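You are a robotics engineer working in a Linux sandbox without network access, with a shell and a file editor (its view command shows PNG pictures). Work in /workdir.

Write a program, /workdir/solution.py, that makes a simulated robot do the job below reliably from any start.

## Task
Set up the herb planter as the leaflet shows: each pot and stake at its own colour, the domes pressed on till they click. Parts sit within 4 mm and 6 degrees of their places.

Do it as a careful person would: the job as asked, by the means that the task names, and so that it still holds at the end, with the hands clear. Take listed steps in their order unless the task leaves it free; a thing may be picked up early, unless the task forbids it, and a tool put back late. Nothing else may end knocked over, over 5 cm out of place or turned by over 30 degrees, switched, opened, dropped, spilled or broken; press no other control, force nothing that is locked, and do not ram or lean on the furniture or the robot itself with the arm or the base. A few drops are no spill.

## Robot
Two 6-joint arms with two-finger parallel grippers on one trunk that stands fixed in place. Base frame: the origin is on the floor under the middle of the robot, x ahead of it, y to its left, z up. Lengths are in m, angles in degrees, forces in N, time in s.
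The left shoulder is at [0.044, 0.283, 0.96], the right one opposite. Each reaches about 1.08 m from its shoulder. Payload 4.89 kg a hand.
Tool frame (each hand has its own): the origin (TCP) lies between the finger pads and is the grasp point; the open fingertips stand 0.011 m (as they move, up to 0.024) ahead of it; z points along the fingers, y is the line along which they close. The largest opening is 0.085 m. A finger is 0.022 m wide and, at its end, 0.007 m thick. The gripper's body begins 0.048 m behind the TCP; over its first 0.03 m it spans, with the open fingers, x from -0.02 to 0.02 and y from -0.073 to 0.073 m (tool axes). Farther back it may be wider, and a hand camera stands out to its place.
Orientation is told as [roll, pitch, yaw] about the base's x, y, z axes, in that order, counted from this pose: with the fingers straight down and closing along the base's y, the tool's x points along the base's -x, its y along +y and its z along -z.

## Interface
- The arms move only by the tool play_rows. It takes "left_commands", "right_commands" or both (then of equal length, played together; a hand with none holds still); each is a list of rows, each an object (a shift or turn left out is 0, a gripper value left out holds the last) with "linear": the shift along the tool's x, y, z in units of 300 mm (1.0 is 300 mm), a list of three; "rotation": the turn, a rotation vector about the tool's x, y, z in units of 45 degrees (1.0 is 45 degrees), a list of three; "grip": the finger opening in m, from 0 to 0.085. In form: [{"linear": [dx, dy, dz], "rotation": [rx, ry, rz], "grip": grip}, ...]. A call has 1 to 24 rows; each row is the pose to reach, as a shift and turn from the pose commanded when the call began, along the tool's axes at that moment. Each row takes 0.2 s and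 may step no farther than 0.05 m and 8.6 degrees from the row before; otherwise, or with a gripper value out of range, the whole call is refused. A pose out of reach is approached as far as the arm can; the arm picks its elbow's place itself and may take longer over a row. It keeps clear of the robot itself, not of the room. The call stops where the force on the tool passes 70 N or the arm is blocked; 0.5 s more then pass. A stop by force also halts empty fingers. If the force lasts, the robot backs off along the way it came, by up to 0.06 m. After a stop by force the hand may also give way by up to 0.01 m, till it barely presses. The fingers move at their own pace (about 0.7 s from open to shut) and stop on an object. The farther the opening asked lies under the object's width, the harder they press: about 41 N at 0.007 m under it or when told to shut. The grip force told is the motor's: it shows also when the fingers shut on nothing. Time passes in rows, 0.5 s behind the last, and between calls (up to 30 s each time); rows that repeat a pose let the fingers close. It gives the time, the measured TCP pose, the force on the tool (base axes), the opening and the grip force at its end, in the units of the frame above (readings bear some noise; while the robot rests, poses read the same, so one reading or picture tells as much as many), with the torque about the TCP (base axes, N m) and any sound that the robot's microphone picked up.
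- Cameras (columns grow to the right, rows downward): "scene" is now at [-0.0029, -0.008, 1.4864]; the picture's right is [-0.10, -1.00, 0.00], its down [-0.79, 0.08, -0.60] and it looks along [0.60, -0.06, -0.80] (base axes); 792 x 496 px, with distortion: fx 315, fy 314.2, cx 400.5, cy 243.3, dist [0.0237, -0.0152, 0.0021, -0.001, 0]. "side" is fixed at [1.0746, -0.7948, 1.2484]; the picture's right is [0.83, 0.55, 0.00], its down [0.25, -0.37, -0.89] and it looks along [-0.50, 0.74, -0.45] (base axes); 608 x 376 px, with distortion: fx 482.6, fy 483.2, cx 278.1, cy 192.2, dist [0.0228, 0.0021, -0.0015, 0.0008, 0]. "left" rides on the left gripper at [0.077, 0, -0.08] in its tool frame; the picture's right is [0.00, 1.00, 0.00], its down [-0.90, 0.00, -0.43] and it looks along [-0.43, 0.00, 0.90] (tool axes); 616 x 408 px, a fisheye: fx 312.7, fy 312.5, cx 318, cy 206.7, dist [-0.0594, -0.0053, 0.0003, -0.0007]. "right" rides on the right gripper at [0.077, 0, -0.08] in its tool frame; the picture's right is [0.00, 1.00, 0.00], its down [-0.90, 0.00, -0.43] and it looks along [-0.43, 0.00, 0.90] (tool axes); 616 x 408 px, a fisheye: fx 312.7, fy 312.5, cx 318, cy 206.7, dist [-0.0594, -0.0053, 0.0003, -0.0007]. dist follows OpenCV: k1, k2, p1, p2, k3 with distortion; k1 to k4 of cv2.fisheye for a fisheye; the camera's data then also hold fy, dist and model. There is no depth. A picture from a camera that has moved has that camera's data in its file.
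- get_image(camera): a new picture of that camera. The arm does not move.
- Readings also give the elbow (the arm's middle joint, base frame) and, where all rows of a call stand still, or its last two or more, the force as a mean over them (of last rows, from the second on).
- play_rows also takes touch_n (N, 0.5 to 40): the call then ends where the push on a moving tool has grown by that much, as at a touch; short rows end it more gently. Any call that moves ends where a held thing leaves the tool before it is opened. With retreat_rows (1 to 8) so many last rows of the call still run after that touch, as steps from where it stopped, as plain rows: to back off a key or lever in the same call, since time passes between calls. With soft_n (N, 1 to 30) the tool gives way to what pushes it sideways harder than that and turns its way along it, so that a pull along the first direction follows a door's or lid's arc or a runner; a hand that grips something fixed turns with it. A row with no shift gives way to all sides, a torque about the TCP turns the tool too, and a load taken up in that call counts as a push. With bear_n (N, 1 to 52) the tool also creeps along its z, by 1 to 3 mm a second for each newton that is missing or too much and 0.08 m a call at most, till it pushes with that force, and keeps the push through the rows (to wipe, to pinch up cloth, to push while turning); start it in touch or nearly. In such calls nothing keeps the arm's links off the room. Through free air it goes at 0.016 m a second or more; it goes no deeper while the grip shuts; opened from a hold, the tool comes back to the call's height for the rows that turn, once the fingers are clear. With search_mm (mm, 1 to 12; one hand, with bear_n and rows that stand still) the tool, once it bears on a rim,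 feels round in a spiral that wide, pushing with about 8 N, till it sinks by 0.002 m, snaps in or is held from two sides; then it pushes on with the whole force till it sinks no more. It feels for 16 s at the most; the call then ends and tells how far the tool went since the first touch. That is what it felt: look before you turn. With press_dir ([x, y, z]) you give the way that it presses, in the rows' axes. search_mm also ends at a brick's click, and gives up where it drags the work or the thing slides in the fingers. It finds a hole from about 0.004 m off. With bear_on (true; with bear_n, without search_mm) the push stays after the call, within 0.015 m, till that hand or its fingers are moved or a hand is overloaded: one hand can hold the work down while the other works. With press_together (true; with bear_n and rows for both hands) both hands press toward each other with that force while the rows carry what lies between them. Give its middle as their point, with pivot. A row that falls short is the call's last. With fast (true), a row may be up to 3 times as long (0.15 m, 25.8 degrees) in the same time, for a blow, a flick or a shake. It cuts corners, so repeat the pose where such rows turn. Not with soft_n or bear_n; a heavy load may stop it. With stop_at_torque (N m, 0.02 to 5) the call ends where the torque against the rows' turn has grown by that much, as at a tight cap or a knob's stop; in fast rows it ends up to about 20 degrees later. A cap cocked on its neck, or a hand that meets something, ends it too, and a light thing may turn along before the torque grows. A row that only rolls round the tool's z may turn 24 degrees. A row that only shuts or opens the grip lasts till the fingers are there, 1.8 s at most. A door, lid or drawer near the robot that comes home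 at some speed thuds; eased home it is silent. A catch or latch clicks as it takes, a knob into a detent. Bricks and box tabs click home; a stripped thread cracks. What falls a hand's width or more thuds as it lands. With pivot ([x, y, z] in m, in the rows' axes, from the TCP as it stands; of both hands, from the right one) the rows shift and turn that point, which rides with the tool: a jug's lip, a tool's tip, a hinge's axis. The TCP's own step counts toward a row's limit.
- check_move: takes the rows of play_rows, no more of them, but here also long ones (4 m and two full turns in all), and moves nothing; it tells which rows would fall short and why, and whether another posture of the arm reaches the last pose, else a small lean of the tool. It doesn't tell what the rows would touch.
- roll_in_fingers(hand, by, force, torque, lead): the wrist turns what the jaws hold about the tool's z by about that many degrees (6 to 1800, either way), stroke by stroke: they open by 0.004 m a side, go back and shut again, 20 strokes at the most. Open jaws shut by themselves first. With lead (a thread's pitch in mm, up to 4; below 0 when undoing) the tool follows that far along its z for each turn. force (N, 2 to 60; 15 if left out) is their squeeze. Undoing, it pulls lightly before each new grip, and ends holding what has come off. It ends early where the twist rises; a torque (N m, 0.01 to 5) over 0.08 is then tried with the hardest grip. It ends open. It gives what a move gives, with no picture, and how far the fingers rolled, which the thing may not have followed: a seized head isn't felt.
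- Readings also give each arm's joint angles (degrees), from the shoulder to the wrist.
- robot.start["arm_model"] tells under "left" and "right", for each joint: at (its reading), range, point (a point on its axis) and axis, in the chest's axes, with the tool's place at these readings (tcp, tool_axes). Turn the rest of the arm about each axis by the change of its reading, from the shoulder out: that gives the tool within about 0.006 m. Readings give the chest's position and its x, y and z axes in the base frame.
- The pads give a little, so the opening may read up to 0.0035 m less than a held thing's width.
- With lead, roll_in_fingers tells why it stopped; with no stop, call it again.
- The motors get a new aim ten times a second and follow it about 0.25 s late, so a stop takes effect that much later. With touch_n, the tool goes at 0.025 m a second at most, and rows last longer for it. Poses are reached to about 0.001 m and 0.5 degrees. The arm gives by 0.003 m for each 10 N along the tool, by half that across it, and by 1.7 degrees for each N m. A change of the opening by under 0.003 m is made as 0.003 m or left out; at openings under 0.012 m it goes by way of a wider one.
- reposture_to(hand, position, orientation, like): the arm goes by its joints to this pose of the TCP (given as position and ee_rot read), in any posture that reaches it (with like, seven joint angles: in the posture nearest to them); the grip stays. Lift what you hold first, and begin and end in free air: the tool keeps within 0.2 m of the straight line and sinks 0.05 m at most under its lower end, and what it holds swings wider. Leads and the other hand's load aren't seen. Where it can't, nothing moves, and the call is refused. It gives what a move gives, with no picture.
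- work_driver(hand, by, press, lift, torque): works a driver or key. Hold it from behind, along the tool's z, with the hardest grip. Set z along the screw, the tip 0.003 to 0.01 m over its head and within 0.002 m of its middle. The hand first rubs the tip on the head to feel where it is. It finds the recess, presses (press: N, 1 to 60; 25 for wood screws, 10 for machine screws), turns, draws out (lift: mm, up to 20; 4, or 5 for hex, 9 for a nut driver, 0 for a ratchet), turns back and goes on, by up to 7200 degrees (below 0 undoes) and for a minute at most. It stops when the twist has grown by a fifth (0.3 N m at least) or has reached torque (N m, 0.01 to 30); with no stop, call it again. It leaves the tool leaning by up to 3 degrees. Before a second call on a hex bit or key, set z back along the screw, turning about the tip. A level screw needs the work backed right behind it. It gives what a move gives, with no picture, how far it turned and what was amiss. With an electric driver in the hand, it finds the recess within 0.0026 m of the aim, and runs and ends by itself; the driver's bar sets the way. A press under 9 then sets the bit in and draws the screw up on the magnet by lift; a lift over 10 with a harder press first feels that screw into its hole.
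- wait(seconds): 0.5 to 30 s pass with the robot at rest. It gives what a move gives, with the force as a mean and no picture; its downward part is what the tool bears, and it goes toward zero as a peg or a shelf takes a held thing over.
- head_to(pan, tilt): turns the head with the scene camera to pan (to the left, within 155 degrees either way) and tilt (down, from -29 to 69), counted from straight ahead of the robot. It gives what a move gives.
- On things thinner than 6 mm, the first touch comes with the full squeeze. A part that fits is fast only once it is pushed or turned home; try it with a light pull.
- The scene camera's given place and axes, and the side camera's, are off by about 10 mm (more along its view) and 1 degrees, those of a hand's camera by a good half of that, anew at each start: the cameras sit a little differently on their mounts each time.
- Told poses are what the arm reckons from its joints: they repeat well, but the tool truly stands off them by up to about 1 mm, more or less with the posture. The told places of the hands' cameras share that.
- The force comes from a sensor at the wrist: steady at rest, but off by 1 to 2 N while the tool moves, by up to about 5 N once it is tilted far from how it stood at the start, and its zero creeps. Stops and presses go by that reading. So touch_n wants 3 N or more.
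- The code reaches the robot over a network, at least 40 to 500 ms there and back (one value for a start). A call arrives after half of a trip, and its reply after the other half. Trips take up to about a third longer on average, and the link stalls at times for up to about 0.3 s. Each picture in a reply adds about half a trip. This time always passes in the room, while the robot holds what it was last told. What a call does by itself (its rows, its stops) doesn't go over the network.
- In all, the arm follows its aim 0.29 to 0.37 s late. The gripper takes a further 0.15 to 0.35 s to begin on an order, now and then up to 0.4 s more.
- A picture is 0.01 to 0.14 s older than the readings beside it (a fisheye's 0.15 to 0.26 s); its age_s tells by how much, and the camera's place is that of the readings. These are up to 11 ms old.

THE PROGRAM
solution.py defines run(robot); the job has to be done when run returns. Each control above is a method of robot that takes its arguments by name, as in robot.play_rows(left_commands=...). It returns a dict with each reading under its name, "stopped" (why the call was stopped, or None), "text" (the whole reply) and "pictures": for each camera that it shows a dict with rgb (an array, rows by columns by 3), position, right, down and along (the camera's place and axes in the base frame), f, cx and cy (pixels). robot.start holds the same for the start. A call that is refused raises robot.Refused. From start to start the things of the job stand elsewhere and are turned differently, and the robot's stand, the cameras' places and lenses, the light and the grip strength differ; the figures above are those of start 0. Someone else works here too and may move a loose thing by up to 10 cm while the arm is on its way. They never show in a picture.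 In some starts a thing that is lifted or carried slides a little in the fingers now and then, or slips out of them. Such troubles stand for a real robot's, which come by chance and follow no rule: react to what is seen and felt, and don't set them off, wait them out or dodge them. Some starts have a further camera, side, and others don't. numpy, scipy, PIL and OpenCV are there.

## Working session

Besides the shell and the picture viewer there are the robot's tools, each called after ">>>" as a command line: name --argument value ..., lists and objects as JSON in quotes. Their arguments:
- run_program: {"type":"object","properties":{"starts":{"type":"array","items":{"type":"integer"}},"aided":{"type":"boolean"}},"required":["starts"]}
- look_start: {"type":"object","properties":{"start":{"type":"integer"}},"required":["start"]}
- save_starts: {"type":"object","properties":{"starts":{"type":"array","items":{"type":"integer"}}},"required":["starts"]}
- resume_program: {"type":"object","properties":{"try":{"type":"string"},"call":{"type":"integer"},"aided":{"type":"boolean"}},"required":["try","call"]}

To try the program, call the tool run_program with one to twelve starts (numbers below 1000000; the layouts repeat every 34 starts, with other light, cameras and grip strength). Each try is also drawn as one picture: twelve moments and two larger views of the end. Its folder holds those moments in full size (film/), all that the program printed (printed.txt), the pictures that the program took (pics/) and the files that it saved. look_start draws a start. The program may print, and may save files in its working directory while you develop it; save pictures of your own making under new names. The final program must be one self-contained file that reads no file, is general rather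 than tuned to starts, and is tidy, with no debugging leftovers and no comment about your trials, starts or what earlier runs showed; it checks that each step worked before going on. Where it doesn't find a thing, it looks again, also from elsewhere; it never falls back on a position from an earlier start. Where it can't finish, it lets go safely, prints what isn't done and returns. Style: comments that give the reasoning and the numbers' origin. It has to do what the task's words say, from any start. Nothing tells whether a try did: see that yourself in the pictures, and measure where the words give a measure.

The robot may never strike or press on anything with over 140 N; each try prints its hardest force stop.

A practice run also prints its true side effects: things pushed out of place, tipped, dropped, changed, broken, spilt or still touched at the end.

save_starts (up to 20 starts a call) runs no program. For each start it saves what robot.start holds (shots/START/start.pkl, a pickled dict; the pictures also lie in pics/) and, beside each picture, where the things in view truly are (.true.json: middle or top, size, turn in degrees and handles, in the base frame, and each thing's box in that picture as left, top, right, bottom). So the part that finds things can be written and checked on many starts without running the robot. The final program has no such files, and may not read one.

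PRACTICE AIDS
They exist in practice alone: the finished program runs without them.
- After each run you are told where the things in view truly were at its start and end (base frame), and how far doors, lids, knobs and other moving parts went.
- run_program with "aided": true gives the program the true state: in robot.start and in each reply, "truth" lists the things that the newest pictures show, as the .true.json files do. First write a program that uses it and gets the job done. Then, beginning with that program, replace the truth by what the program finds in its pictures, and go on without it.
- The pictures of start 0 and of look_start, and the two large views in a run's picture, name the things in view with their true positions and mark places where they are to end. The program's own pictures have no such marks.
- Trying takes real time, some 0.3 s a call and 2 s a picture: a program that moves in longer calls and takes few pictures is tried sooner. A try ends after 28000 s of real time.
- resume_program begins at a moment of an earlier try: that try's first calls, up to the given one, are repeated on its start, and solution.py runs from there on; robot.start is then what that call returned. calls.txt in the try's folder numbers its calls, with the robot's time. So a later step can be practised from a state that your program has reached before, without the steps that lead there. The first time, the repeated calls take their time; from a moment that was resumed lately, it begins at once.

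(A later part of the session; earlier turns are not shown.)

```bash
cd /workdir && cat src/e_job.py
```

```text
# ----------------------------------------------------------------------------------- the job

SEEN = 0.25  # a fit's quality is 0.35 to 0.75 on the thing itself, and mostly under 0.2 on clutter


def note(*what):
    pass


def gap(a, Ta, b, Tb):
    """About how far two shapes are apart; below zero where they overlap."""
    move = inv(Tb) @ Ta
    if b.distance(apply(move, [a.centre]))[0] > a.radius + 10:
        return np.inf
    return min(b.distance(apply(move, np.r_[a.points[::2], a.cores])).min(),
               a.distance(apply(inv(move), b.points[::3])).min())


class Job:
    def __init__(self, robot):
        self.robot = robot
        self.arms = [Arm(robot, side) for side in ("left", "right")]
        self.parts = make_parts()
        self.tank, self.deck = self.parts[:2]
        self.active = None  # the arm at work; the other one is parked
        self.board = None   # the height of the kit's board
        self.mistaken = []  # (shape, place) where a closer look or a grasp found nothing

    # -- where things are

    def others(self, *but):
        things = [(p.shape, p.pose) for p in self.parts if p.pose is not None and p not in but]
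        if self.tank.pose is not None and self.tank not in but:
            things.append((LEAFLET, self.tank.pose))
        return things

    def room(self, tool, opening, *but):
        """The least room that the hand has in this pose."""
        shape = hand(int(opening))
        floor = apply(tool, shape.points)[:, 2].min() - self.board
        return min([floor + 3] + [gap(shape, tool, *thing) for thing in self.others(*but)])

    def choose(self, arm, tools, costs, opening, *but):
        """Of these tool poses the best that the arm reaches, also from above, with its cost."""
        lifted = [raised(T, 100) for T in tools]
        costs = costs + arm.strain(tools) + np.where(arm.solve(lifted)[1], 0, np.inf)
        best, found = np.inf, None
        for k in np.argsort(costs):
            if costs[k] >= best:
                break
            room = self.room(tools[k], opening, *but)
            cost = costs[k] + 0.5 * max(0, 7 - room) ** 2
            if room > 0.5 and cost < best:
                best, found = cost, tools[k]
        return best, found

    # -- moving about

    def travel(self, arm, goal, part=None, held=None, **options):
        """Goes up, across and down. An empty hand stays above the highest loose part, whether
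        seen or not; a part is carried no higher than it takes to clear what lies under it."""
        points, floor, pace = hand(int(max(arm.opening, options.get("grip", 0)))).points, 90, 40
        if part:
            points, floor, pace = np.r_[points, apply(held, part.shape.points)], part.lift, 30

        def cells(places):  # 10 mm wide, over all that the arms reach
            return tuple((places[:, :2] / 10 + 150).astype(int).clip(0, 299).T)

        tops = np.full((300, 300), self.board + floor - 12.0)
        for shape, T in self.others():
            places = apply(T, shape.points)
            np.maximum.at(tops, cells(places), places[:, 2])
        tops = ndimage.maximum_filter(tops, 5) + 15
        route = arm.route(arm.tool, goal, pace)
        needs = [T[2, 3] + (tops[cells(p)] - p[:, 2]).max() for T in route for p in [apply(T, points)]]
        needs = np.maximum(ndimage.maximum_filter1d(needs, 3), min(arm.tool[2, 3], goal[2, 3]))
        if not part:
            needs = np.maximum(needs, [T[2, 3] for T in route])
        needs[[0, -1]] = np.maximum(needs[[0, -1]], (arm.tool[2, 3], goal[2, 3]))
        heights = np.minimum(np.maximum.accumulate(needs), np.maximum.accumulate(needs[::-1])[::-1])
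        route = [raised(T, height - T[2, 3]) for T, height in zip(route, heights)]
        # The arm lags by 0.3 s; repeating the corners keeps it from cutting them.
        up = [route[0]] * 2 if heights[0] > arm.tool[2, 3] + 3 else []
        down = [route[-1]] * 2 + [goal] if heights[-1] > goal[2, 3] + 3 else []
        arm.go(*up, *route[1:-1], route[-1] if down else goal, *down, pace=pace + 5, **options)

    def park(self, arm):
        """Raises the hand and swings it out to its own side, clear of the other arm's work."""
        side = np.sign(arm.pivots[0, 1])
        self.travel(arm, shift(*arm.pivots[0, :2], self.board + 450) @ turn(Z, 45 * side)
                    @ shift(420) @ DOWN)

    def use(self, arm):
        if self.active not in (arm, None):
            self.park(self.active)
        self.active = arm

    def look_at(self, point, distance, like=None, arms=None):
        """Takes a picture of a point from above, with the tool turned about as in like."""
        # 18 degrees off the tool's axis the point shows well, and above the fingers.
        back = inv(shift(*CAMERA[:3, 3]) @ turn(Y, -18) @ shift(z=distance))
        tools = [shift(*point) @ turn(Z, yaw) @ turn(Y, lean) @ DOWN @ turn(Y, -18) @ back
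                 for yaw in range(0, 360, 15) for lean in range(-40, 41, 20)]
        for _ in range(5):
            options = []
            for arm in arms or self.arms:
                costs = np.array([0.1 * norm(rotvec(inv(like) @ T)) if like is not None else
                                  0.2 * angle(T[:3, 2], -Z) + 0.02 * norm(rotvec(inv(arm.tool) @ T))
                                  for T in tools])
                options.append((*self.choose(arm, tools, costs + 6 * (arm is not self.active), 85), arm))
            _, tool, arm = min(options, key=lambda option: option[0])
            if tool is None:
                break
            self.use(arm)
            if arm.can(tool):
                self.travel(arm, tool, settle=3, grip=85)
                return [arm.look()]
            arm.barred.append(tool)
        return []

    # -- finding things

    def find_deck(self):
        """The head looks for the deck, first as it stands, then with the arms out of the way."""
        pictures = self.robot.start["pictures"]
        for pan in (None, 0, -30, 30):
            if pan is not None:
                self.robot.head_to(pan=pan, tilt=50)
                pictures = self.robot.get_image(camera="scene")["pictures"]
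            # All that the arms reach, at about the height of a table.
            self.deck.pose = spot_deck(View(pictures["scene"]), (550, 0, 760), 750)
            self.board = 760 if self.deck.pose is None else self.deck.pose[2, 3] - 18
            if pan is None:
                for arm in self.arms:
                    self.park(arm)
            if self.deck.pose is not None:
                return
        raise Trouble("the deck isn't to be seen")

    def calibrate(self, arm):
        """Finds how the hand's camera sits on its mount, from the deck seen from all round.
        Turns about the vertical show the sideways error, leans the error along the tool.
        Gives the pictures, or none if it didn't work."""
        deck = self.deck
        views = self.look_at(deck.centre, 320, arms=[arm])
        found = spot_deck(views[0], deck.centre, 300) if views else None
        if found is None:
            return []
        deck.pose = Fit(views, DECK, found, (3, 3, 6, 0, 0, 1)).pose
        for yaw, lean, distance in ((90, 20, 210), (90, -20, 190), (180, 20, 220), (180, -20, 220),
                                    (0, -20, 220), (0, 20, 220), (-90, 0, 190)):
            like = deck.pose @ turn(Z, yaw) @ turn(Y, lean) @ DOWN
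            views += self.look_at(deck.centre, distance, like, [arm])
        for size in (1, 0.3):  # the task tells of some 6 mm and 0.6 degrees
            fit = Fit(views, DECK, deck.pose, size * np.array((6, 6, 6, 0, 0, 1)),
                      mount_spread=size * np.array((5, 5, 5, 0.6, 0.6, 0.6)))
            deck.pose, arm.mount = fit.pose, arm.mount @ fit.mount
        note("calibrated", deck, fit)
        deck.views, self.board = views[-3:], deck.pose[2, 3] - 18
        return views if fit.support.min() > SEEN else []

    def survey(self, distance=310):
        """Pictures of the board and its borders, most spots from two or more of them."""
        stations = [(x, -110) for x in (360, 150, -60, -270)] + [(x, 80) for x in (-270, -60, 150, 360)]
        return [view for x, y in stations
                for view in self.look_at(apply(self.tank.pose, (x, y, -65)), distance)]

    def measure(self, part, views, guess, size=1.0):
        """Fits a loose part in the views; size scales how far the guess may be off."""
        centre = apply(guess, (0, 0, 47) if part.shape is DOME else part.shape.centre)
        spread = size * np.array((6, 6, 4, part.tilt, part.tilt, 300 / part.shape.radius))
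        holder = [(HOLDER, guess)] if part.lift > 30 else []
        return Fit(views, part.shape, guess, spread, pose(centre), self.others(part) + holder)

    def free(self, part, T, slack):
        """Whether a part could lie there: by the kit, and not within something else."""
        middle = apply(T, part.shape.centre)
        if part.base and AREA.distance(apply(inv(self.tank.pose), [middle]))[0] > 0:
            return False
        if any(shape is part.shape and norm(place - middle) < 15 for shape, place in self.mistaken):
            return False
        return all(gap(part.shape, T, *thing) > -slack for thing in self.others(part))

    def find(self, part, views, centre, half):
        """Searches the views for a part, and tells whether it was found."""
        part.pose = None
        turns = range(0, 360, int(500 / part.shape.radius)) if part.twins is not ROUND else [0]
        tall = [(shape, T) for shape, T in self.others() if shape in (TANK, LEAFLET)]
        fits = []
        for score, guess in spot(views, part.shape, part.cue, raised(part.rest, self.board),
                                 np.add(self.board, part.cuts), turns, centre, half, tall):
            middle = apply(guess, part.shape.centre)
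            near = sorted((v for v in views if v.sees(middle[None], tall)[0]),
                          key=lambda v: norm(v.camera[:3, 3] - middle))[:3]
            if near and self.free(part, guess, 7):
                fit = self.measure(part, near, self.measure(part, near, guess).pose, 0.4)
                note("candidate", part, fit, score)
                fits.append((fit.quality + score / 4, fit))
            if len(fits) == 20:
                break
        fits = [f for f in fits if f[1].quality > SEEN and self.free(part, f[1].pose, 2.5)]
        if fits:
            found = max(fits, key=lambda f: f[0])[1]
            part.pose, part.views = found.pose, found.views
            if "stake" in part.name and found.pose[:3, 0] @ self.tank.pose[:3, 0] < 0:
                part.pose = found.pose @ turn(Z, 180)  # it keeps facing the way it does
            note("found", part, found)
        return part.pose is not None

    def search(self, part):
        """Looks for a part, first round where it was last, then all over the table."""
        if part.last is not None:
            centre = np.r_[part.last[:2], self.board]
            views = [view for x in (-70, 70)
                     for view in self.look_at(centre + x * self.tank.pose[:3, 0], 290)]
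            if self.find(part, views, centre, 220):
                return
        if not self.find(part, self.survey(), self.tank.centre, 540):
            raise Lost(f"the {part.name} isn't to be found")

    # -- handling a part

    def plan(self, part):
        """The arm and grasp that serve both where the part lies and where it has to go."""
        for _ in range(8):
            options = []
            for arm, grasp in itertools.product(self.arms, part.grasps):
                cost = grasp.cost + 3 * (arm is not self.active)
                ends = []
                for T, opening in ((part.pose, grasp.width + 16), (part.goal, grasp.width + 7)):
                    tools = [T @ twin @ grasp.tool for twin in part.twins]
                    leans = np.array([angle(T[:3, 2], -Z) for T in tools])
                    more, tool = self.choose(arm, tools, np.where(leans < 60, 0.05 * leans, np.inf),
                                             opening, part)
                    cost += more
                    ends.append(tool)
                options.append((cost, arm, grasp, *ends))
            cost, arm, grasp, pick, place = min(options, key=lambda option: option[0])
            if cost == np.inf:
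                break
            self.use(arm)
            note("plan", part, cost, arm, grasp, pick, place)
            if arm.can(pick, place):
                return arm, grasp, pick, place
            arm.barred.append(place if arm.can(pick) else pick)
        raise Lost(f"no grasp reaches the {part.name}")

    def fetch(self, part):
        """Looks at the part once more from just above, takes it and lifts it."""
        for _ in range(5):
            if part.pose is None:
                self.search(part)
            arm, grasp, pick, place = self.plan(part)
            grip = inv(part.pose) @ pick
            part.last = part.centre
            self.travel(arm, pick @ shift(z=-60), settle=3, grip=grasp.width + 16)
            view = arm.look()
            fit = self.measure(part, [view, *part.views], part.pose, 0.5)
            note("hover", part, fit)
            if fit.support[0] < SEEN:
                self.mistaken.append((part.shape, part.centre))
                part.pose = None
                continue
            part.pose, part.views = fit.pose, fit.views[:4]
            if norm(part.centre - part.last) < 4 and angle(pick[:3, 2], (part.pose @ grip)[:3, 2]) < 5:
                break
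        else:
            raise Trouble(f"the {part.name} isn't where it was seen")
        pick = part.pose @ grip
        arm.go(pick @ shift(z=-40))
        if arm.feel(pick, 6) > 3:
            arm.barred.append(pick)
            raise Trouble(f"the fingers met something beside the {part.name}")
        arm.go(pick, settle=1)
        arm.grip(grasp.squeeze)
        note("gripped", part, arm)
        part.pose = None
        self.check_hold(arm, part, grasp)
        arm.go(raised(arm.tool, part.lift), pace=8)
        self.check_hold(arm, part, grasp)
        return arm, grasp, place

    def check_hold(self, arm, part, grasp):
        # The pads give by up to 3.5 mm; empty fingers shut to the opening asked.
        if not max(grasp.width - 4, grasp.squeeze + 1) < arm.opening < grasp.width + 3:
            raise Trouble(f"the {part.name} isn't in the fingers")

    def see_held(self, part, arm, view, held):
        """How a part sits in the fingers. It can only slide along the pads and turn between
        them. One picture tells depth poorly, so it counts as slid only if that fits clearly better."""
        firm, slid = (Fit([view], part.shape, arm.tool @ held, spread, arm.tool, self.others())
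                      for spread in ((0.4, 0.3, 0.4, 0.2, 0.5, 0.5), (3, 0.3, 4, 0.3, 6, 1)))
        fit = slid if slid.quality > firm.quality + 0.06 else firm
        note("held", part, fit, arm, held, firm.quality, slid.quality)
        if fit.quality < SEEN / 2:
            raise Trouble(f"the {part.name} doesn't show in the fingers")
        return inv(arm.tool) @ fit.pose

    def insert(self, part, arm, grasp, place):
        """Brings the held part over its hole, sees how it sits in the fingers, and feels it in."""
        held = inv(grasp.tool)
        seat = inv(part.base.pose) @ place @ held
        self.travel(arm, raised(place, part.hover), part, held, settle=3)

        def miss():
            return (inv(part.base.pose) @ arm.tool @ held)[:3, 3] - seat[:3, 3]

        line = np.arange(-40, 41) / 10
        offsets = np.stack(np.meshgrid(line, line, indexing="ij"), -1)
        for peck in range(48):
            self.check_hold(arm, part, grasp)
            if peck % 16 == 0:
                if peck:
                    arm.go(raised(arm.tool, part.hover - part.depth), settle=3)
                view, seen_at = arm.look(), arm.tool
                held = self.see_held(part, arm, view, held)
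                self.refresh(part.base, [view], [(part.shape, arm.tool @ held)])
                # Where the hole may lie, seen from the aim: mostly within 0.6 mm, rarely 2 mm.
                belief = sum(weight * np.exp(-(offsets ** 2).sum(-1) / (2 * spread ** 2))
                             for weight, spread in ((1, 0.6 + peck / 40), (0.02, 2)))
            chance = ndimage.uniform_filter(belief, [int(20 * p) + 1 for p in part.play])
            offset = offsets[np.unravel_index(chance.argmax(), chance.shape)]
            aim = part.base.pose @ shift(*offset) @ seat @ inv(held)
            arm.go(raised(aim, part.depth + 4), pace=10, settle=1)
            if norm(miss()[:2] - offset) > min(part.play) / 2:
                arm.go(raised(aim, part.depth + 4), settle=1)
            arm.feel(raised(aim, -3))
            note("peck", part, offset, miss(), arm)
            self.check_hold(arm, part, grasp)
            high = miss()[2] - part.depth
            if high < -min(7, 0.4 * part.depth):
                break
            if peck % 16 == 0 and abs(high) > 0.8:
                # The touch tells how far down the foot is, which settles the picture's depth.
                guess = raised(seen_at @ held, -high)
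                fit = Fit([view], part.shape, guess, (2, 0.3, 0.2, 0.3, 2, 0.5),
                          pose(guess[:3, 3], np.c_[np.cross(seen_at[:3, 1], Z), seen_at[:3, 1], Z]),
                          self.others())
                note("pinned", part, fit, high)
                held = inv(seen_at) @ fit.pose if fit.quality > SEEN else held
            belief *= 1 - 0.85 * (abs(offsets - miss()[:2]) < part.play).all(-1)
            arm.go(raised(arm.tool, 2))
        else:
            raise Trouble(f"the {part.name} doesn't go in")
        for force in (7, 12):
            if miss()[2] > 1.5:
                arm.feel(raised(arm.tool, -miss()[2] - 3), force)
                note("peck", part, offset, miss(), arm)
        part.pose = arm.tool @ held
        arm.grip(grasp.width + 7)
        arm.go(arm.tool @ shift(z=-60), pace=15, settle=3)

    def refresh(self, part, views, more=()):
        """A fresh measure of something that a part goes into; it may have been nudged."""
        others = self.others(part) + list(more)
        if part.name == "mast":  # it leans by up to 1.2 degrees in its socket
            fit = Fit(views, part.shape, part.pose, (0.4, 0.4, 0.3, 0.8, 0.8, 0.5),
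                      part.pose @ shift(z=20), others)
        else:
            fit = Fit(views, part.shape, part.pose, (0.7, 0.7, 0.2, 0.05, 0.05, 0.2), part.pose, others)
        note("base", part, fit)
        if fit.quality > SEEN:
            part.pose = fit.pose

    def check(self, part, views):
        """Whether the part is seen to sit in its place."""
        self.refresh(part.base, views)
        fit = Fit(views, part.shape, part.pose, (1.2, 1.2, 0.8, 1.2, 1.2, 1.2), others=self.others(part))
        part.pose = min((fit.pose @ twin for twin in part.twins),
                        key=lambda T: norm(rotvec(inv(part.goal) @ T)))
        error = inv(part.goal) @ part.pose
        off = apply(error, part.shape.centre) - part.shape.centre
        note("check", part, fit, error)
        part.views = views
        # Until it has clicked a dome stands a little high, and the lamp sags on the loose mast.
        allowed = {DOME: 6, LAMP: 5}.get(part.shape, 3.5)
        if fit.quality < SEEN * 0.8:
            part.pose = None
            return False
        return norm(off) < allowed and angle(error[:3, 2], Z) < 5

    def click(self, dome, arm):
        """Presses on the knob with shut fingertips till the dome is heard to click."""
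        tip = fingertip(0)
        top = level(dome.pose @ shift(z=47))
        tools = [top @ turn(Z, yaw) @ DOWN @ shift(z=-tip) for yaw in range(0, 360, 15)]
        costs = np.array([0.05 * norm(rotvec(inv(arm.tool) @ T)) for T in tools])
        tool = self.choose(arm, tools, costs, 0, dome)[1]
        if tool is None:
            raise Trouble("no hand reaches the dome's knob")
        arm.go(raised(tool, 45), settle=4, grip=0)
        arm.go(raised(tool, 6))
        arm.feel(raised(tool, -5))
        note("pressed", dome, arm, 4)
        for force in (30, 52):  # push fits take 5 to 45 N
            if not any("snap" in line for line in arm.heard):
                arm.move(arm.tool, settle=10, bear_n=force)
                note("pressed", dome, arm, force)
        arm.move(raised(arm.tool, 50), pace=20)
        return any("snap" in line for line in arm.heard)

    def install(self, part):
        for attempt in range(4):
            try:
                arm, grasp, place = self.fetch(part)
                arm.heard.clear()
                self.insert(part, arm, grasp, place)
                part.placed = self.check(part, [arm.look()])
                if part.placed and part.shape is DOME:
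                    part.placed = self.click(part, arm)
                if part.placed:
                    return
                print(f"the {part.name} doesn't sit right")
            except Lost as trouble:
                print(trouble)
                return
            except Trouble as trouble:
                print(trouble)
                note("trouble", part)
                arm = self.active
                part.last, part.pose = arm.tool[:3, 3], None
                arm.grip(min(85, arm.opening + 30))
                arm.move(arm.tool @ shift(z=-50), pace=15)

    def run(self):
        self.find_deck()
        views = {arm: self.calibrate(arm) for arm in self.arms}
        self.arms = [arm for arm in self.arms if views[arm]]
        self.find(self.tank, sum(views.values(), []), self.deck.centre, 380)
        views = self.survey()
        self.tank.pose = self.measure(self.tank, views, self.tank.pose, 0.3).pose
        for part in self.parts[2:]:
            self.find(part, views, self.tank.centre, 540)
        for part in self.parts[1:]:
            if part.base is self.tank or part.base.placed:
                self.install(part)
        self.park(self.active)
        print("not done:", [p.name for p in self.parts[1:] if not p.placed])


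def run(robot):
    Job(robot).run()
```

>>> run_program --starts '[0,2,9,11,13,29]' --aided true

```text
start 0: the program ran to its end; ended at 1370 s after 928 calls; force stops 0; side effects: none; picture: runs/017_start0/film.png
truly, at the start (base frame, m): pot deck middle [0.539, -0.161, 0.773], turned -45.0 degrees; basil seedling pot middle [0.441, 0.054, 0.786], turned -45.0 degrees; basil stake middle [0.542, 0.209, 0.779], turned -45.0 degrees; dill seedling pot middle [0.318, 0.049, 0.786], turned -45.0 degrees; dill stake middle [0.474, 0.141, 0.779], turned -45.0 degrees; thyme seedling pot middle [0.407, 0.168, 0.786], turned -11.0 degrees; thyme stake middle [0.576, 0.243, 0.779], turned -45.0 degrees; cress seedling pot middle [0.377, -0.009, 0.786], turned -45.0 degrees; cress stake middle [0.508, 0.175, 0.779], turned -45.0 degrees; water gauge middle [0.825, -0.189, 0.795], turned -45.0 degrees; lamp mast middle [0.912, -0.205, 0.766], turned -45.0 degrees; grow lamp middle [0.744, 0.043, 0.768], turned -45.0 degrees; clear dome middle [0.777, -0.258, 0.774], turned -54.0 degrees; clear dome middle [0.769, -0.405, 0.774], turned -169.0 degrees; clear dome middle [0.813, -0.318, 0.774], turned -45.0 degrees; clear dome middle [0.699, -0.303, 0.774], turned -55.0 degrees
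truly, at the end (base frame, m): pot deck middle [0.635, -0.068, 0.821], turned -45.0 degrees; basil seedling pot middle [0.564, 0.013, 0.816], turned -68.0 degrees; basil stake middle [0.535, -0.015, 0.815], turned -45.0 degrees; dill seedling pot middle [0.609, -0.031, 0.816], turned -108.0 degrees; dill stake middle [0.58, -0.06, 0.815], turned -44.0 degrees; thyme seedling pot middle [0.678, -0.064, 0.841], turned -148.0 degrees; thyme stake middle [0.638, -0.111, 0.818], turned -19.0 degrees; cress seedling pot middle [0.429, 0.01, 0.776], turned -11.0 degrees; cress stake middle [0.688, -0.167, 0.815], turned -45.0 degrees; water gauge middle [0.715, -0.187, 0.806], turned -71.0 degrees; lamp mast middle [0.889, -0.189, 0.763], turned -38.0 degrees; grow lamp middle [0.744, 0.043, 0.768], turned -45.0 degrees; clear dome middle [0.777, -0.258, 0.774], turned -54.0 degrees; clear dome middle [0.717, -0.138, 0.831], turned 168.0 degrees; clear dome middle [0.705, 0.047, 0.789], turned -98.0 degrees; clear dome middle [0.655, -0.203, 0.777], turned -30.0 degrees
 the arm was blocked (forearm on something outside); the commanded pose is now the measured one)
the left hand didn't arrive (stopped in row 3 (left hand): the arm was blocked (forearm on something outside); the commanded pose is now the measured one)
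the left hand didn't arrive (stopped in row 2 (left hand): the arm was blocked (forearm on something outside); the commanded pose is now the measured one)
the left hand didn't arrive (stopped in row 2 (left hand): the arm was blocked (forearm on something outside); the commanded pose is now the measured one)
the left hand didn't arrive (stopped in row 3 (left hand): the arm was blocked (forearm on something outside); the commanded pose is now the measured one)
the left hand didn't arrive (stopped in row 3 (left hand): the arm was blocked (forearm on something outside); the commanded pose is now the measured one)
the left hand didn't arrive (stopped in row 3 (left hand): the arm was blocked (forearm on something outside); the commanded pose is now the measured one)
the right hand didn't arrive (None)
the right hand didn't arrive (None)
the left hand didn't arrive (stopped in row 7 (left hand): the arm was blocked (forearm on something outside); the commanded pose is now the measured one)
the left hand didn't arrive (stopped in row 2 (left hand): the arm was blocked (forearm on something outside); the commanded pose is now the measured one)
the left hand didn't arrive (stopped in row 2 (left hand): the arm was blocked (forearm on something outside); the commanded pose is now the measured one)
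the left hand didn't arrive (stopped in row 2 (left hand): the arm was blocked (forearm on something outside); the commanded pose is now the measured one)
the left hand didn't arrive (stopped in row 2 (left hand): the arm was blocked (forearm on something outside); the commanded pose is now the measured one)
the left hand didn't arrive (stopped in row 3 (left hand): the arm was blocked (forearm on something outside); the commanded pose is now the measured one)
the purple stake doesn't go in
the purple stake isn't to be found
the right hand didn't arrive (stopped in row 5 (right hand): the held thing left the tool; the commanded pose is now the measured one)
the fingers met something beside the mast
no grasp reaches the mast
not done: ['purple pot', 'red pot', 'dome for the green pot', 'dome for the yellow pot', 'dome for the purple pot', 'dome for the red pot', 'purple stake', 'mast', 'lamp']
real 3823s cpu 174s shots 144

start 2: the program ran to its end; ended at 2869 s after 1900 calls; force stops 0; side effects: none; picture: runs/017_start2/film.png
truly, at the start (base frame, m): pot deck middle [0.575, -0.125, 0.773], turned -45.0 degrees; basil seedling pot middle [0.476, 0.09, 0.786], turned -45.0 degrees; basil stake middle [0.577, 0.245, 0.779], turned -45.0 degrees; dill seedling pot middle [0.354, 0.085, 0.786], turned -45.0 degrees; dill stake middle [0.509, 0.177, 0.779], turned -45.0 degrees; thyme seedling pot middle [0.412, 0.141, 0.786], turned -45.0 degrees; thyme stake middle [0.611, 0.278, 0.779], turned -45.0 degrees; cress seedling pot middle [0.401, 0.001, 0.786], turned 76.0 degrees; cress stake middle [0.543, 0.211, 0.779], turned -45.0 degrees; water gauge middle [0.861, -0.154, 0.795], turned -45.0 degrees; lamp mast middle [0.947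, -0.17, 0.766], turned -45.0 degrees; grow lamp middle [0.779, 0.079, 0.768], turned -45.0 degrees; clear dome middle [0.819, -0.214, 0.774], turned 53.0 degrees; clear dome middle [0.774, -0.373, 0.774], turned 120.0 degrees; clear dome middle [0.848, -0.283, 0.774], turned -45.0 degrees; clear dome middle [0.75, -0.26, 0.774], turned 32.0 degrees
truly, at the end (base frame, m): pot deck middle [0.67, -0.02, 0.821], turned -42.0 degrees; basil seedling pot middle [0.595, 0.058, 0.816], turned -60.0 degrees; basil stake middle [0.586, 0.017, 0.818], turned -94.0 degrees; dill seedling pot middle [0.642, 0.016, 0.816], turned -101.0 degrees; dill stake middle [0.646, -0.029, 0.831], turned 134.0 degrees; thyme seedling pot middle [0.709, -0.045, 0.816], turned -92.0 degrees; thyme stake middle [0.702, -0.086, 0.821], turned -75.0 degrees; cress seedling pot middle [0.756, -0.086, 0.816], turned 37.0 degrees; cress stake middle [0.726, -0.135, 0.818], turned -51.0 degrees; water gauge middle [0.63, -0.128, 0.766], turned -77.0 degrees; lamp mast middle [0.852, -0.036, 0.77], turned -109.0 degrees; grow lamp middle [0.779, 0.079, 0.768], turned -45.0 degrees; clear dome middle [0.642, 0.016, 0.845], turned -162.0 degrees; clear dome middle [0.641, 0.121, 0.776], turned -45.0 degrees; clear dome middle [0.713, -0.164, 0.778], turned 24.0 degrees; clear dome middle [0.751, -0.267, 0.774], turned 41.0 degrees
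the right hand didn't arrive (stopped in row 2 (right hand): the held thing left the tool; the commanded pose is now the measured one)
the dome for the green pot doesn't sit right
the left hand didn't arrive (stopped in row 8 (left hand): the arm was blocked; the commanded pose is now the measured one)
the left hand didn't arrive (stopped in row 3 (left hand): the arm was blocked; the commanded pose is now the measured one)
the left hand didn't arrive (stopped in row 2 (left hand): the arm was blocked (forearm on something outside); the commanded pose is now the measured one)
the dome for the purple pot doesn't sit right
the dome for the purple pot doesn't sit right
the dome for the purple pot isn't to be found
the dome for the red pot isn't to be found
the green stake doesn't go in
the green stake isn't to be found
the yellow stake doesn't go in
the yellow stake isn't to be found
the purple stake doesn't go in
the purple stake isn't to be found
the red stake doesn't go in
the red stake isn't to be found
the gauge doesn't go in
the gauge isn't to be found
the mast doesn't go in
no grasp reaches the mast
not done: ['dome for the green pot', 'dome for the purple pot', 'dome for the red pot', 'green stake', 'yellow stake', 'purple stake', 'red stake', 'gauge', 'mast', 'lamp']
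real 7556s cpu 201s shots 183

start 9: the program ran to its end; ended at 291 s after 185 calls; force stops 0; side effects: none; picture: runs/017_start9/film.png
truly, at the start (base frame, m): pot deck middle [0.595, 0.218, 0.773], turned 0.0 degrees; basil seedling pot middle [0.369, 0.308, 0.786], turned -66.0 degrees; basil stake middle [0.335, 0.481, 0.779], turned 0.0 degrees; dill seedling pot middle [0.279, 0.213, 0.786], turned 114.0 degrees; dill stake middle [0.335, 0.385, 0.779], turned 0.0 degrees; thyme seedling pot middle [0.269, 0.305, 0.786], turned -123.0 degrees; thyme stake middle [0.335, 0.529, 0.779], turned 0.0 degrees; cress seedling pot middle [0.369, 0.181, 0.786], turned -4.0 degrees; cress stake middle [0.335, 0.433, 0.779], turned 0.0 degrees; water gauge middle [0.817, 0.4, 0.795], turned 0.0 degrees; lamp mast middle [0.89, 0.45, 0.766], turned 0.0 degrees; grow lamp middle [0.608, 0.51, 0.768], turned -178.0 degrees; clear dome middle [0.817, 0.3, 0.774], turned 0.0 degrees; clear dome middle [0.962, 0.165, 0.769], turned 59.0 degrees; clear dome middle [0.9, 0.3, 0.774], turned 0.0 degrees; clear dome middle [0.83, 0.222, 0.774], turned 107.0 degrees
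truly, at the end (base frame, m): pot deck middle [0.595, 0.218, 0.773], turned 0.0 degrees; basil seedling pot middle [0.369, 0.308, 0.786], turned -66.0 degrees; basil stake middle [0.335, 0.481, 0.779], turned 0.0 degrees; dill seedling pot middle [0.279, 0.213, 0.786], turned 114.0 degrees; dill stake middle [0.335, 0.385, 0.779], turned 0.0 degrees; thyme seedling pot middle [0.269, 0.305, 0.786], turned -123.0 degrees; thyme stake middle [0.335, 0.529, 0.779], turned 0.0 degrees; cress seedling pot middle [0.369, 0.181, 0.786], turned -4.0 degrees; cress stake middle [0.335, 0.433, 0.779], turned 0.0 degrees; water gauge middle [0.817, 0.4, 0.795], turned 0.0 degrees; lamp mast middle [0.89, 0.45, 0.766], turned 0.0 degrees; grow lamp middle [0.608, 0.51, 0.768], turned -178.0 degrees; clear dome middle [0.817, 0.3, 0.774], turned 0.0 degrees; clear dome middle [0.962, 0.165, 0.769], turned 59.0 degrees; clear dome middle [0.9, 0.3, 0.774], turned 0.0 degrees; clear dome middle [0.83, 0.222, 0.774], turned 107.0 degrees
the deck isn't to be found
the left hand didn't arrive (None)
the left hand didn't arrive (out of reach)
the mast isn't to be found
Traceback (most recent call last):
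  File "solution.py", line 1278, in run
    try: _run(_Robot(robot))
         ~~~~^^^^^^^^^^^^^^^
  File "solution.py", line 1183, in run
    Job(robot).run()
    ~~~~~~~~~~~~~~^^
  File "solution.py", line 1178, in run
    self.park(self.active)
    ~~~~~~~~~^^^^^^^^^^^^^
  File "solution.py", line 831, in park
    self.travel(arm, shift(*arm.pivots[0, :2], self.board + 450) @ turn(Z, 45 * side)
    ~~~~~~~~~~~^^^^^^^^^^^^^^^^^^^^^^^^^^^^^^^^^^^^^^^^^^^^^^^^^^^^^^^^^^^^^^^^^^^^^^
  File "solution.py", line 826, in travel
    arm.go(*up, *route[1:-1], route[-1] if down else goal, *down, pace=pace + 5, **options)
    ~~~~~~^^^^^^^^^^^^^^^^^^^^^^^^^^^^^^^^^^^^^^^^^^^^^^^^^^^^^^^^^^^^^^^^^^^^^^^^^^^^^^^^^
  File "solution.py", line 726, in go
    raise Trouble(f"the {self.side} hand didn't arrive ({why})")
<run_path>.Trouble: the left hand didn't arrive (out of reach)

real 738s cpu 114s shots 35

start 11: the program ran to its end; ended at 1590 s after 1112 calls; force stops 0; side effects: none; picture: runs/017_start11/film.png
truly, at the start (base frame, m): pot deck middle [0.61, -0.09, 0.773], turned -45.0 degrees; basil seedling pot middle [0.511, 0.125, 0.786], turned -45.0 degrees; basil stake middle [0.612, 0.28, 0.779], turned -45.0 degrees; dill seedling pot middle [0.369, 0.124, 0.786], turned -157.0 degrees; dill stake middle [0.545, 0.212, 0.779], turned -45.0 degrees; thyme seedling pot middle [0.479, 0.194, 0.786], turned -51.0 degrees; thyme stake middle [0.646, 0.314, 0.779], turned -45.0 degrees; cress seedling pot middle [0.448, 0.061, 0.786], turned -45.0 degrees; cress stake middle [0.578, 0.246, 0.779], turned -45.0 degrees; water gauge middle [0.896, -0.118, 0.795], turned -45.0 degrees; lamp mast middle [0.983, -0.135, 0.766], turned -45.0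 degrees; grow lamp middle [0.805, 0.129, 0.768], turned 141.0 degrees; clear dome middle [0.825, -0.189, 0.774], turned -45.0 degrees; clear dome middle [0.782, -0.36, 0.772], turned -8.0 degrees; clear dome middle [0.909, -0.267, 0.774], turned 40.0 degrees; clear dome middle [0.762, -0.253, 0.774], turned -45.0 degrees
truly, at the end (base frame, m): pot deck middle [0.67, 0.056, 0.821], turned -49.0 degrees; basil seedling pot middle [0.605, 0.143, 0.816], turned -53.0 degrees; basil stake middle [0.637, 0.057, 0.826], turned -45.0 degrees; dill seedling pot middle [0.646, 0.096, 0.816], turned 142.0 degrees; dill stake middle [0.545, 0.212, 0.779], turned -45.0 degrees; thyme seedling pot middle [0.718, 0.025, 0.837], turned -103.0 degrees; thyme stake middle [0.637, -0.02, 0.752], turned 49.0 degrees; cress seedling pot middle [0.747, -0.021, 0.816], turned -83.0 degrees; cress stake middle [0.765, -0.161, 0.752], turned 120.0 degrees; water gauge middle [0.785, -0.116, 0.795], turned -51.0 degrees; lamp mast middle [0.827, 0.103, 0.763], turned 127.0 degrees; grow lamp middle [0.69, 0.015, 0.847], turned -15.0 degrees; clear dome middle [0.748, -0.021, 0.844], turned -9.0 degrees; clear dome middle [0.585, -0.048, 0.777], turned 5.0 degrees; clear dome middle [0.54, 0.078, 0.777], turned -66.0 degrees; clear dome middle [0.821, -0.127, 0.774], turned -179.0 degrees
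the purple pot doesn't show in the fingers
the purple pot isn't to be found
the right hand didn't arrive (stopped in row 2 (right hand): the held thing left the tool; the commanded pose is now the measured one)
the dome for the green pot isn't to be found
the dome for the yellow pot doesn't show in the fingers
the dome for the yellow pot isn't to be found
the dome for the purple pot doesn't go in
the dome for the purple pot isn't to be found
the dome for the red pot doesn't show in the fingers
the dome for the red pot isn't to be found
the green stake doesn't go in
the green stake isn't to be found
the fingers met something beside the yellow stake
the fingers met something beside the yellow stake
the fingers met something beside the yellow stake
the fingers met something beside the yellow stake
the left hand didn't arrive (stopped in row 18 (left hand): the held thing left the tool; the commanded pose is now the measured one)
the purple stake isn't to be found
the red stake doesn't sit right
the red stake isn't to be found
the gauge doesn't sit right
the gauge isn't to be found
the mast doesn't sit right
the mast doesn't sit right
the lamp doesn't sit right
the lamp isn't to be found
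not done: ['purple pot', 'dome for the green pot', 'dome for the yellow pot', 'dome for the purple pot', 'dome for the red pot', 'green stake', 'yellow stake', 'purple stake', 'red stake', 'gauge', 'lamp']
real 3995s cpu 211s shots 198

start 13: the program ran to its end; ended at 2014 s after 1626 calls; force stops 1, the hardest at 90 N; side effects: none; picture: runs/017_start13/film.png
truly, at the start (base frame, m): pot deck middle [0.595, 0.268, 0.773], turned 0.0 degrees; basil seedling pot middle [0.361, 0.315, 0.786], turned -118.0 degrees; basil stake middle [0.335, 0.531, 0.779], turned 0.0 degrees; dill seedling pot middle [0.269, 0.281, 0.786], turned -22.0 degrees; dill stake middle [0.335, 0.435, 0.779], turned 0.0 degrees; thyme seedling pot middle [0.269, 0.412, 0.786], turned 104.0 degrees; thyme stake middle [0.335, 0.579, 0.779], turned 0.0 degrees; cress seedling pot middle [0.375, 0.23, 0.786], turned -131.0 degrees; cress stake middle [0.335, 0.483, 0.779], turned 0.0 degrees; water gauge middle [0.817, 0.45, 0.795], turned 0.0 degrees; lamp mast middle [0.89, 0.5, 0.766], turned 0.0 degrees; grow lamp middle [0.595, 0.556, 0.768], turned 0.0 degrees; clear dome middle [0.817, 0.35, 0.774], turned 0.0 degrees; clear dome middle [0.957, 0.266, 0.769], turned -101.0 degrees; clear dome middle [0.91, 0.358, 0.774], turned 91.0 degrees; clear dome middle [0.83, 0.219, 0.774], turned 173.0 degrees
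truly, at the end (base frame, m): pot deck middle [0.574, 0.417, 0.821], turned 4.0 degrees; basil seedling pot middle [0.426, 0.29, 0.776], turned 101.0 degrees; basil stake middle [0.469, 0.352, 0.818], turned 6.0 degrees; dill seedling pot middle [0.528, 0.423, 0.816], turned 15.0 degrees; dill stake middle [0.544, 0.303, 0.76], turned -153.0 degrees; thyme seedling pot middle [0.619, 0.427, 0.816], turned 60.0 degrees; thyme stake middle [0.639, 0.367, 0.779], turned 0.0 degrees; cress seedling pot middle [0.681, 0.433, 0.816], turned -141.0 degrees; cress stake middle [0.701, 0.37, 0.779], turned 4.0 degrees; water gauge middle [0.765, 0.355, 0.76], turned 83.0 degrees; lamp mast middle [0.736, 0.282, 0.763], turned 114.0 degrees; grow lamp middle [0.595, 0.556, 0.768], turned 0.0 degrees; clear dome middle [0.138, -0.155, 0.071], turned 148.0 degrees; clear dome middle [0.769, 0.415, 0.774], turned -66.0 degrees; clear dome middle [0.581, 0.34, 0.774], turned -49.0 degrees; clear dome middle [0.522, 0.488, 0.776], turned 146.0 degrees
the purple pot doesn't sit right
the purple pot isn't to be found
the dome for the green pot doesn't go in
the dome for the green pot isn't to be found
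the dome for the yellow pot doesn't go in
the dome for the yellow pot isn't to be found
the dome for the purple pot doesn't show in the fingers
the dome for the purple pot isn't to be found
the dome for the red pot doesn't sit right
the dome for the red pot isn't to be found
the green stake doesn't show in the fingers
the green stake isn't to be found
the yellow stake doesn't go in
the yellow stake isn't to be found
the purple stake doesn't sit right
the purple stake isn't to be found
the red stake doesn't sit right
the red stake isn't to be found
the mast doesn't go in
no grasp reaches the mast
not done: ['purple pot', 'dome for the green pot', 'dome for the yellow pot', 'dome for the purple pot', 'dome for the red pot', 'green stake', 'yellow stake', 'purple stake', 'red stake', 'mast', 'lamp']
real 5929s cpu 187s shots 194

start 29: the program ran to its end; ended at 1839 s after 1260 calls; force stops 0; side effects: none; picture: runs/017_start29/film.png
truly, at the start (base frame, m): pot deck middle [0.575, -0.125, 0.773], turned -45.0 degrees; basil seedling pot middle [0.476, 0.09, 0.786], turned -45.0 degrees; basil stake middle [0.577, 0.245, 0.779], turned -45.0 degrees; dill seedling pot middle [0.354, 0.085, 0.786], turned -45.0 degrees; dill stake middle [0.509, 0.177, 0.779], turned -45.0 degrees; thyme seedling pot middle [0.417, 0.148, 0.786], turned -45.0 degrees; thyme stake middle [0.611, 0.278, 0.779], turned -45.0 degrees; cress seedling pot middle [0.412, 0.026, 0.786], turned -45.0 degrees; cress stake middle [0.543, 0.211, 0.779], turned -45.0 degrees; water gauge middle [0.861, -0.154, 0.795], turned -45.0 degrees; lamp mast middle [0.947, -0.17, 0.766], turned -45.0 degrees; grow lamp middle [0.732, 0.15, 0.768], turned -49.0 degrees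; clear dome middle [0.79, -0.224, 0.774], turned -45.0 degrees; clear dome middle [0.805, -0.334, 0.774], turned -40.0 degrees; clear dome middle [0.848, -0.283, 0.774], turned -45.0 degrees; clear dome middle [0.686, -0.342, 0.77], turned 82.0 degrees
truly, at the end (base frame, m): pot deck middle [0.634, 0.021, 0.821], turned -50.0 degrees; basil seedling pot middle [0.571, 0.109, 0.816], turned -59.0 degrees; basil stake middle [0.521, -0.049, 0.756], turned 145.0 degrees; dill seedling pot middle [0.611, 0.06, 0.816], turned -107.0 degrees; dill stake middle [0.583, -0.046, 0.784], turned -17.0 degrees; thyme seedling pot middle [0.669, -0.008, 0.816], turned -125.0 degrees; thyme stake middle [0.635, -0.116, 0.76], turned -56.0 degrees; cress seedling pot middle [0.71, -0.058, 0.816], turned -81.0 degrees; cress stake middle [0.757, -0.179, 0.779], turned 121.0 degrees; water gauge middle [0.749, -0.152, 0.795], turned -52.0 degrees; lamp mast middle [0.699, 0.154, 0.758], turned -167.0 degrees; grow lamp middle [0.719, 0.004, 0.836], turned -2.0 degrees; clear dome middle [0.793, -0.147, 0.774], turned 134.0 degrees; clear dome middle [0.71, -0.058, 0.845], turned -43.0 degrees; clear dome middle [0.502, 0.004, 0.774], turned 59.0 degrees; clear dome middle [0.581, -0.047, 0.775], turned -121.0 degrees
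the dome for the green pot doesn't sit right
the left hand didn't arrive (stopped in row 7 (left hand): the arm was blocked (forearm on something outside); the commanded pose is now the measured one)
the left hand didn't arrive (stopped in row 3 (left hand): the arm was blocked; the commanded pose is now the measured one)
the left hand didn't arrive (stopped in row 2 (left hand): the arm was blocked (forearm on something outside); the commanded pose is now the measured one)
the dome for the yellow pot doesn't show in the fingers
the dome for the yellow pot isn't to be found
the dome for the red pot doesn't sit right
the dome for the red pot isn't to be found
the green stake doesn't show in the fingers
the green stake isn't to be found
the yellow stake doesn't go in
the yellow stake isn't to be found
the purple stake doesn't go in
the purple stake isn't to be found
the red stake doesn't sit right
the red stake isn't to be found
the gauge doesn't sit right
the gauge isn't to be found
the right hand didn't arrive (out of reach)
the lamp doesn't sit right
the lamp isn't to be found
not done: ['dome for the green pot', 'dome for the yellow pot', 'dome for the red pot', 'green stake', 'yellow stake', 'purple stake', 'red stake', 'gauge', 'lamp']
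real 4435s cpu 203s shots 185
```

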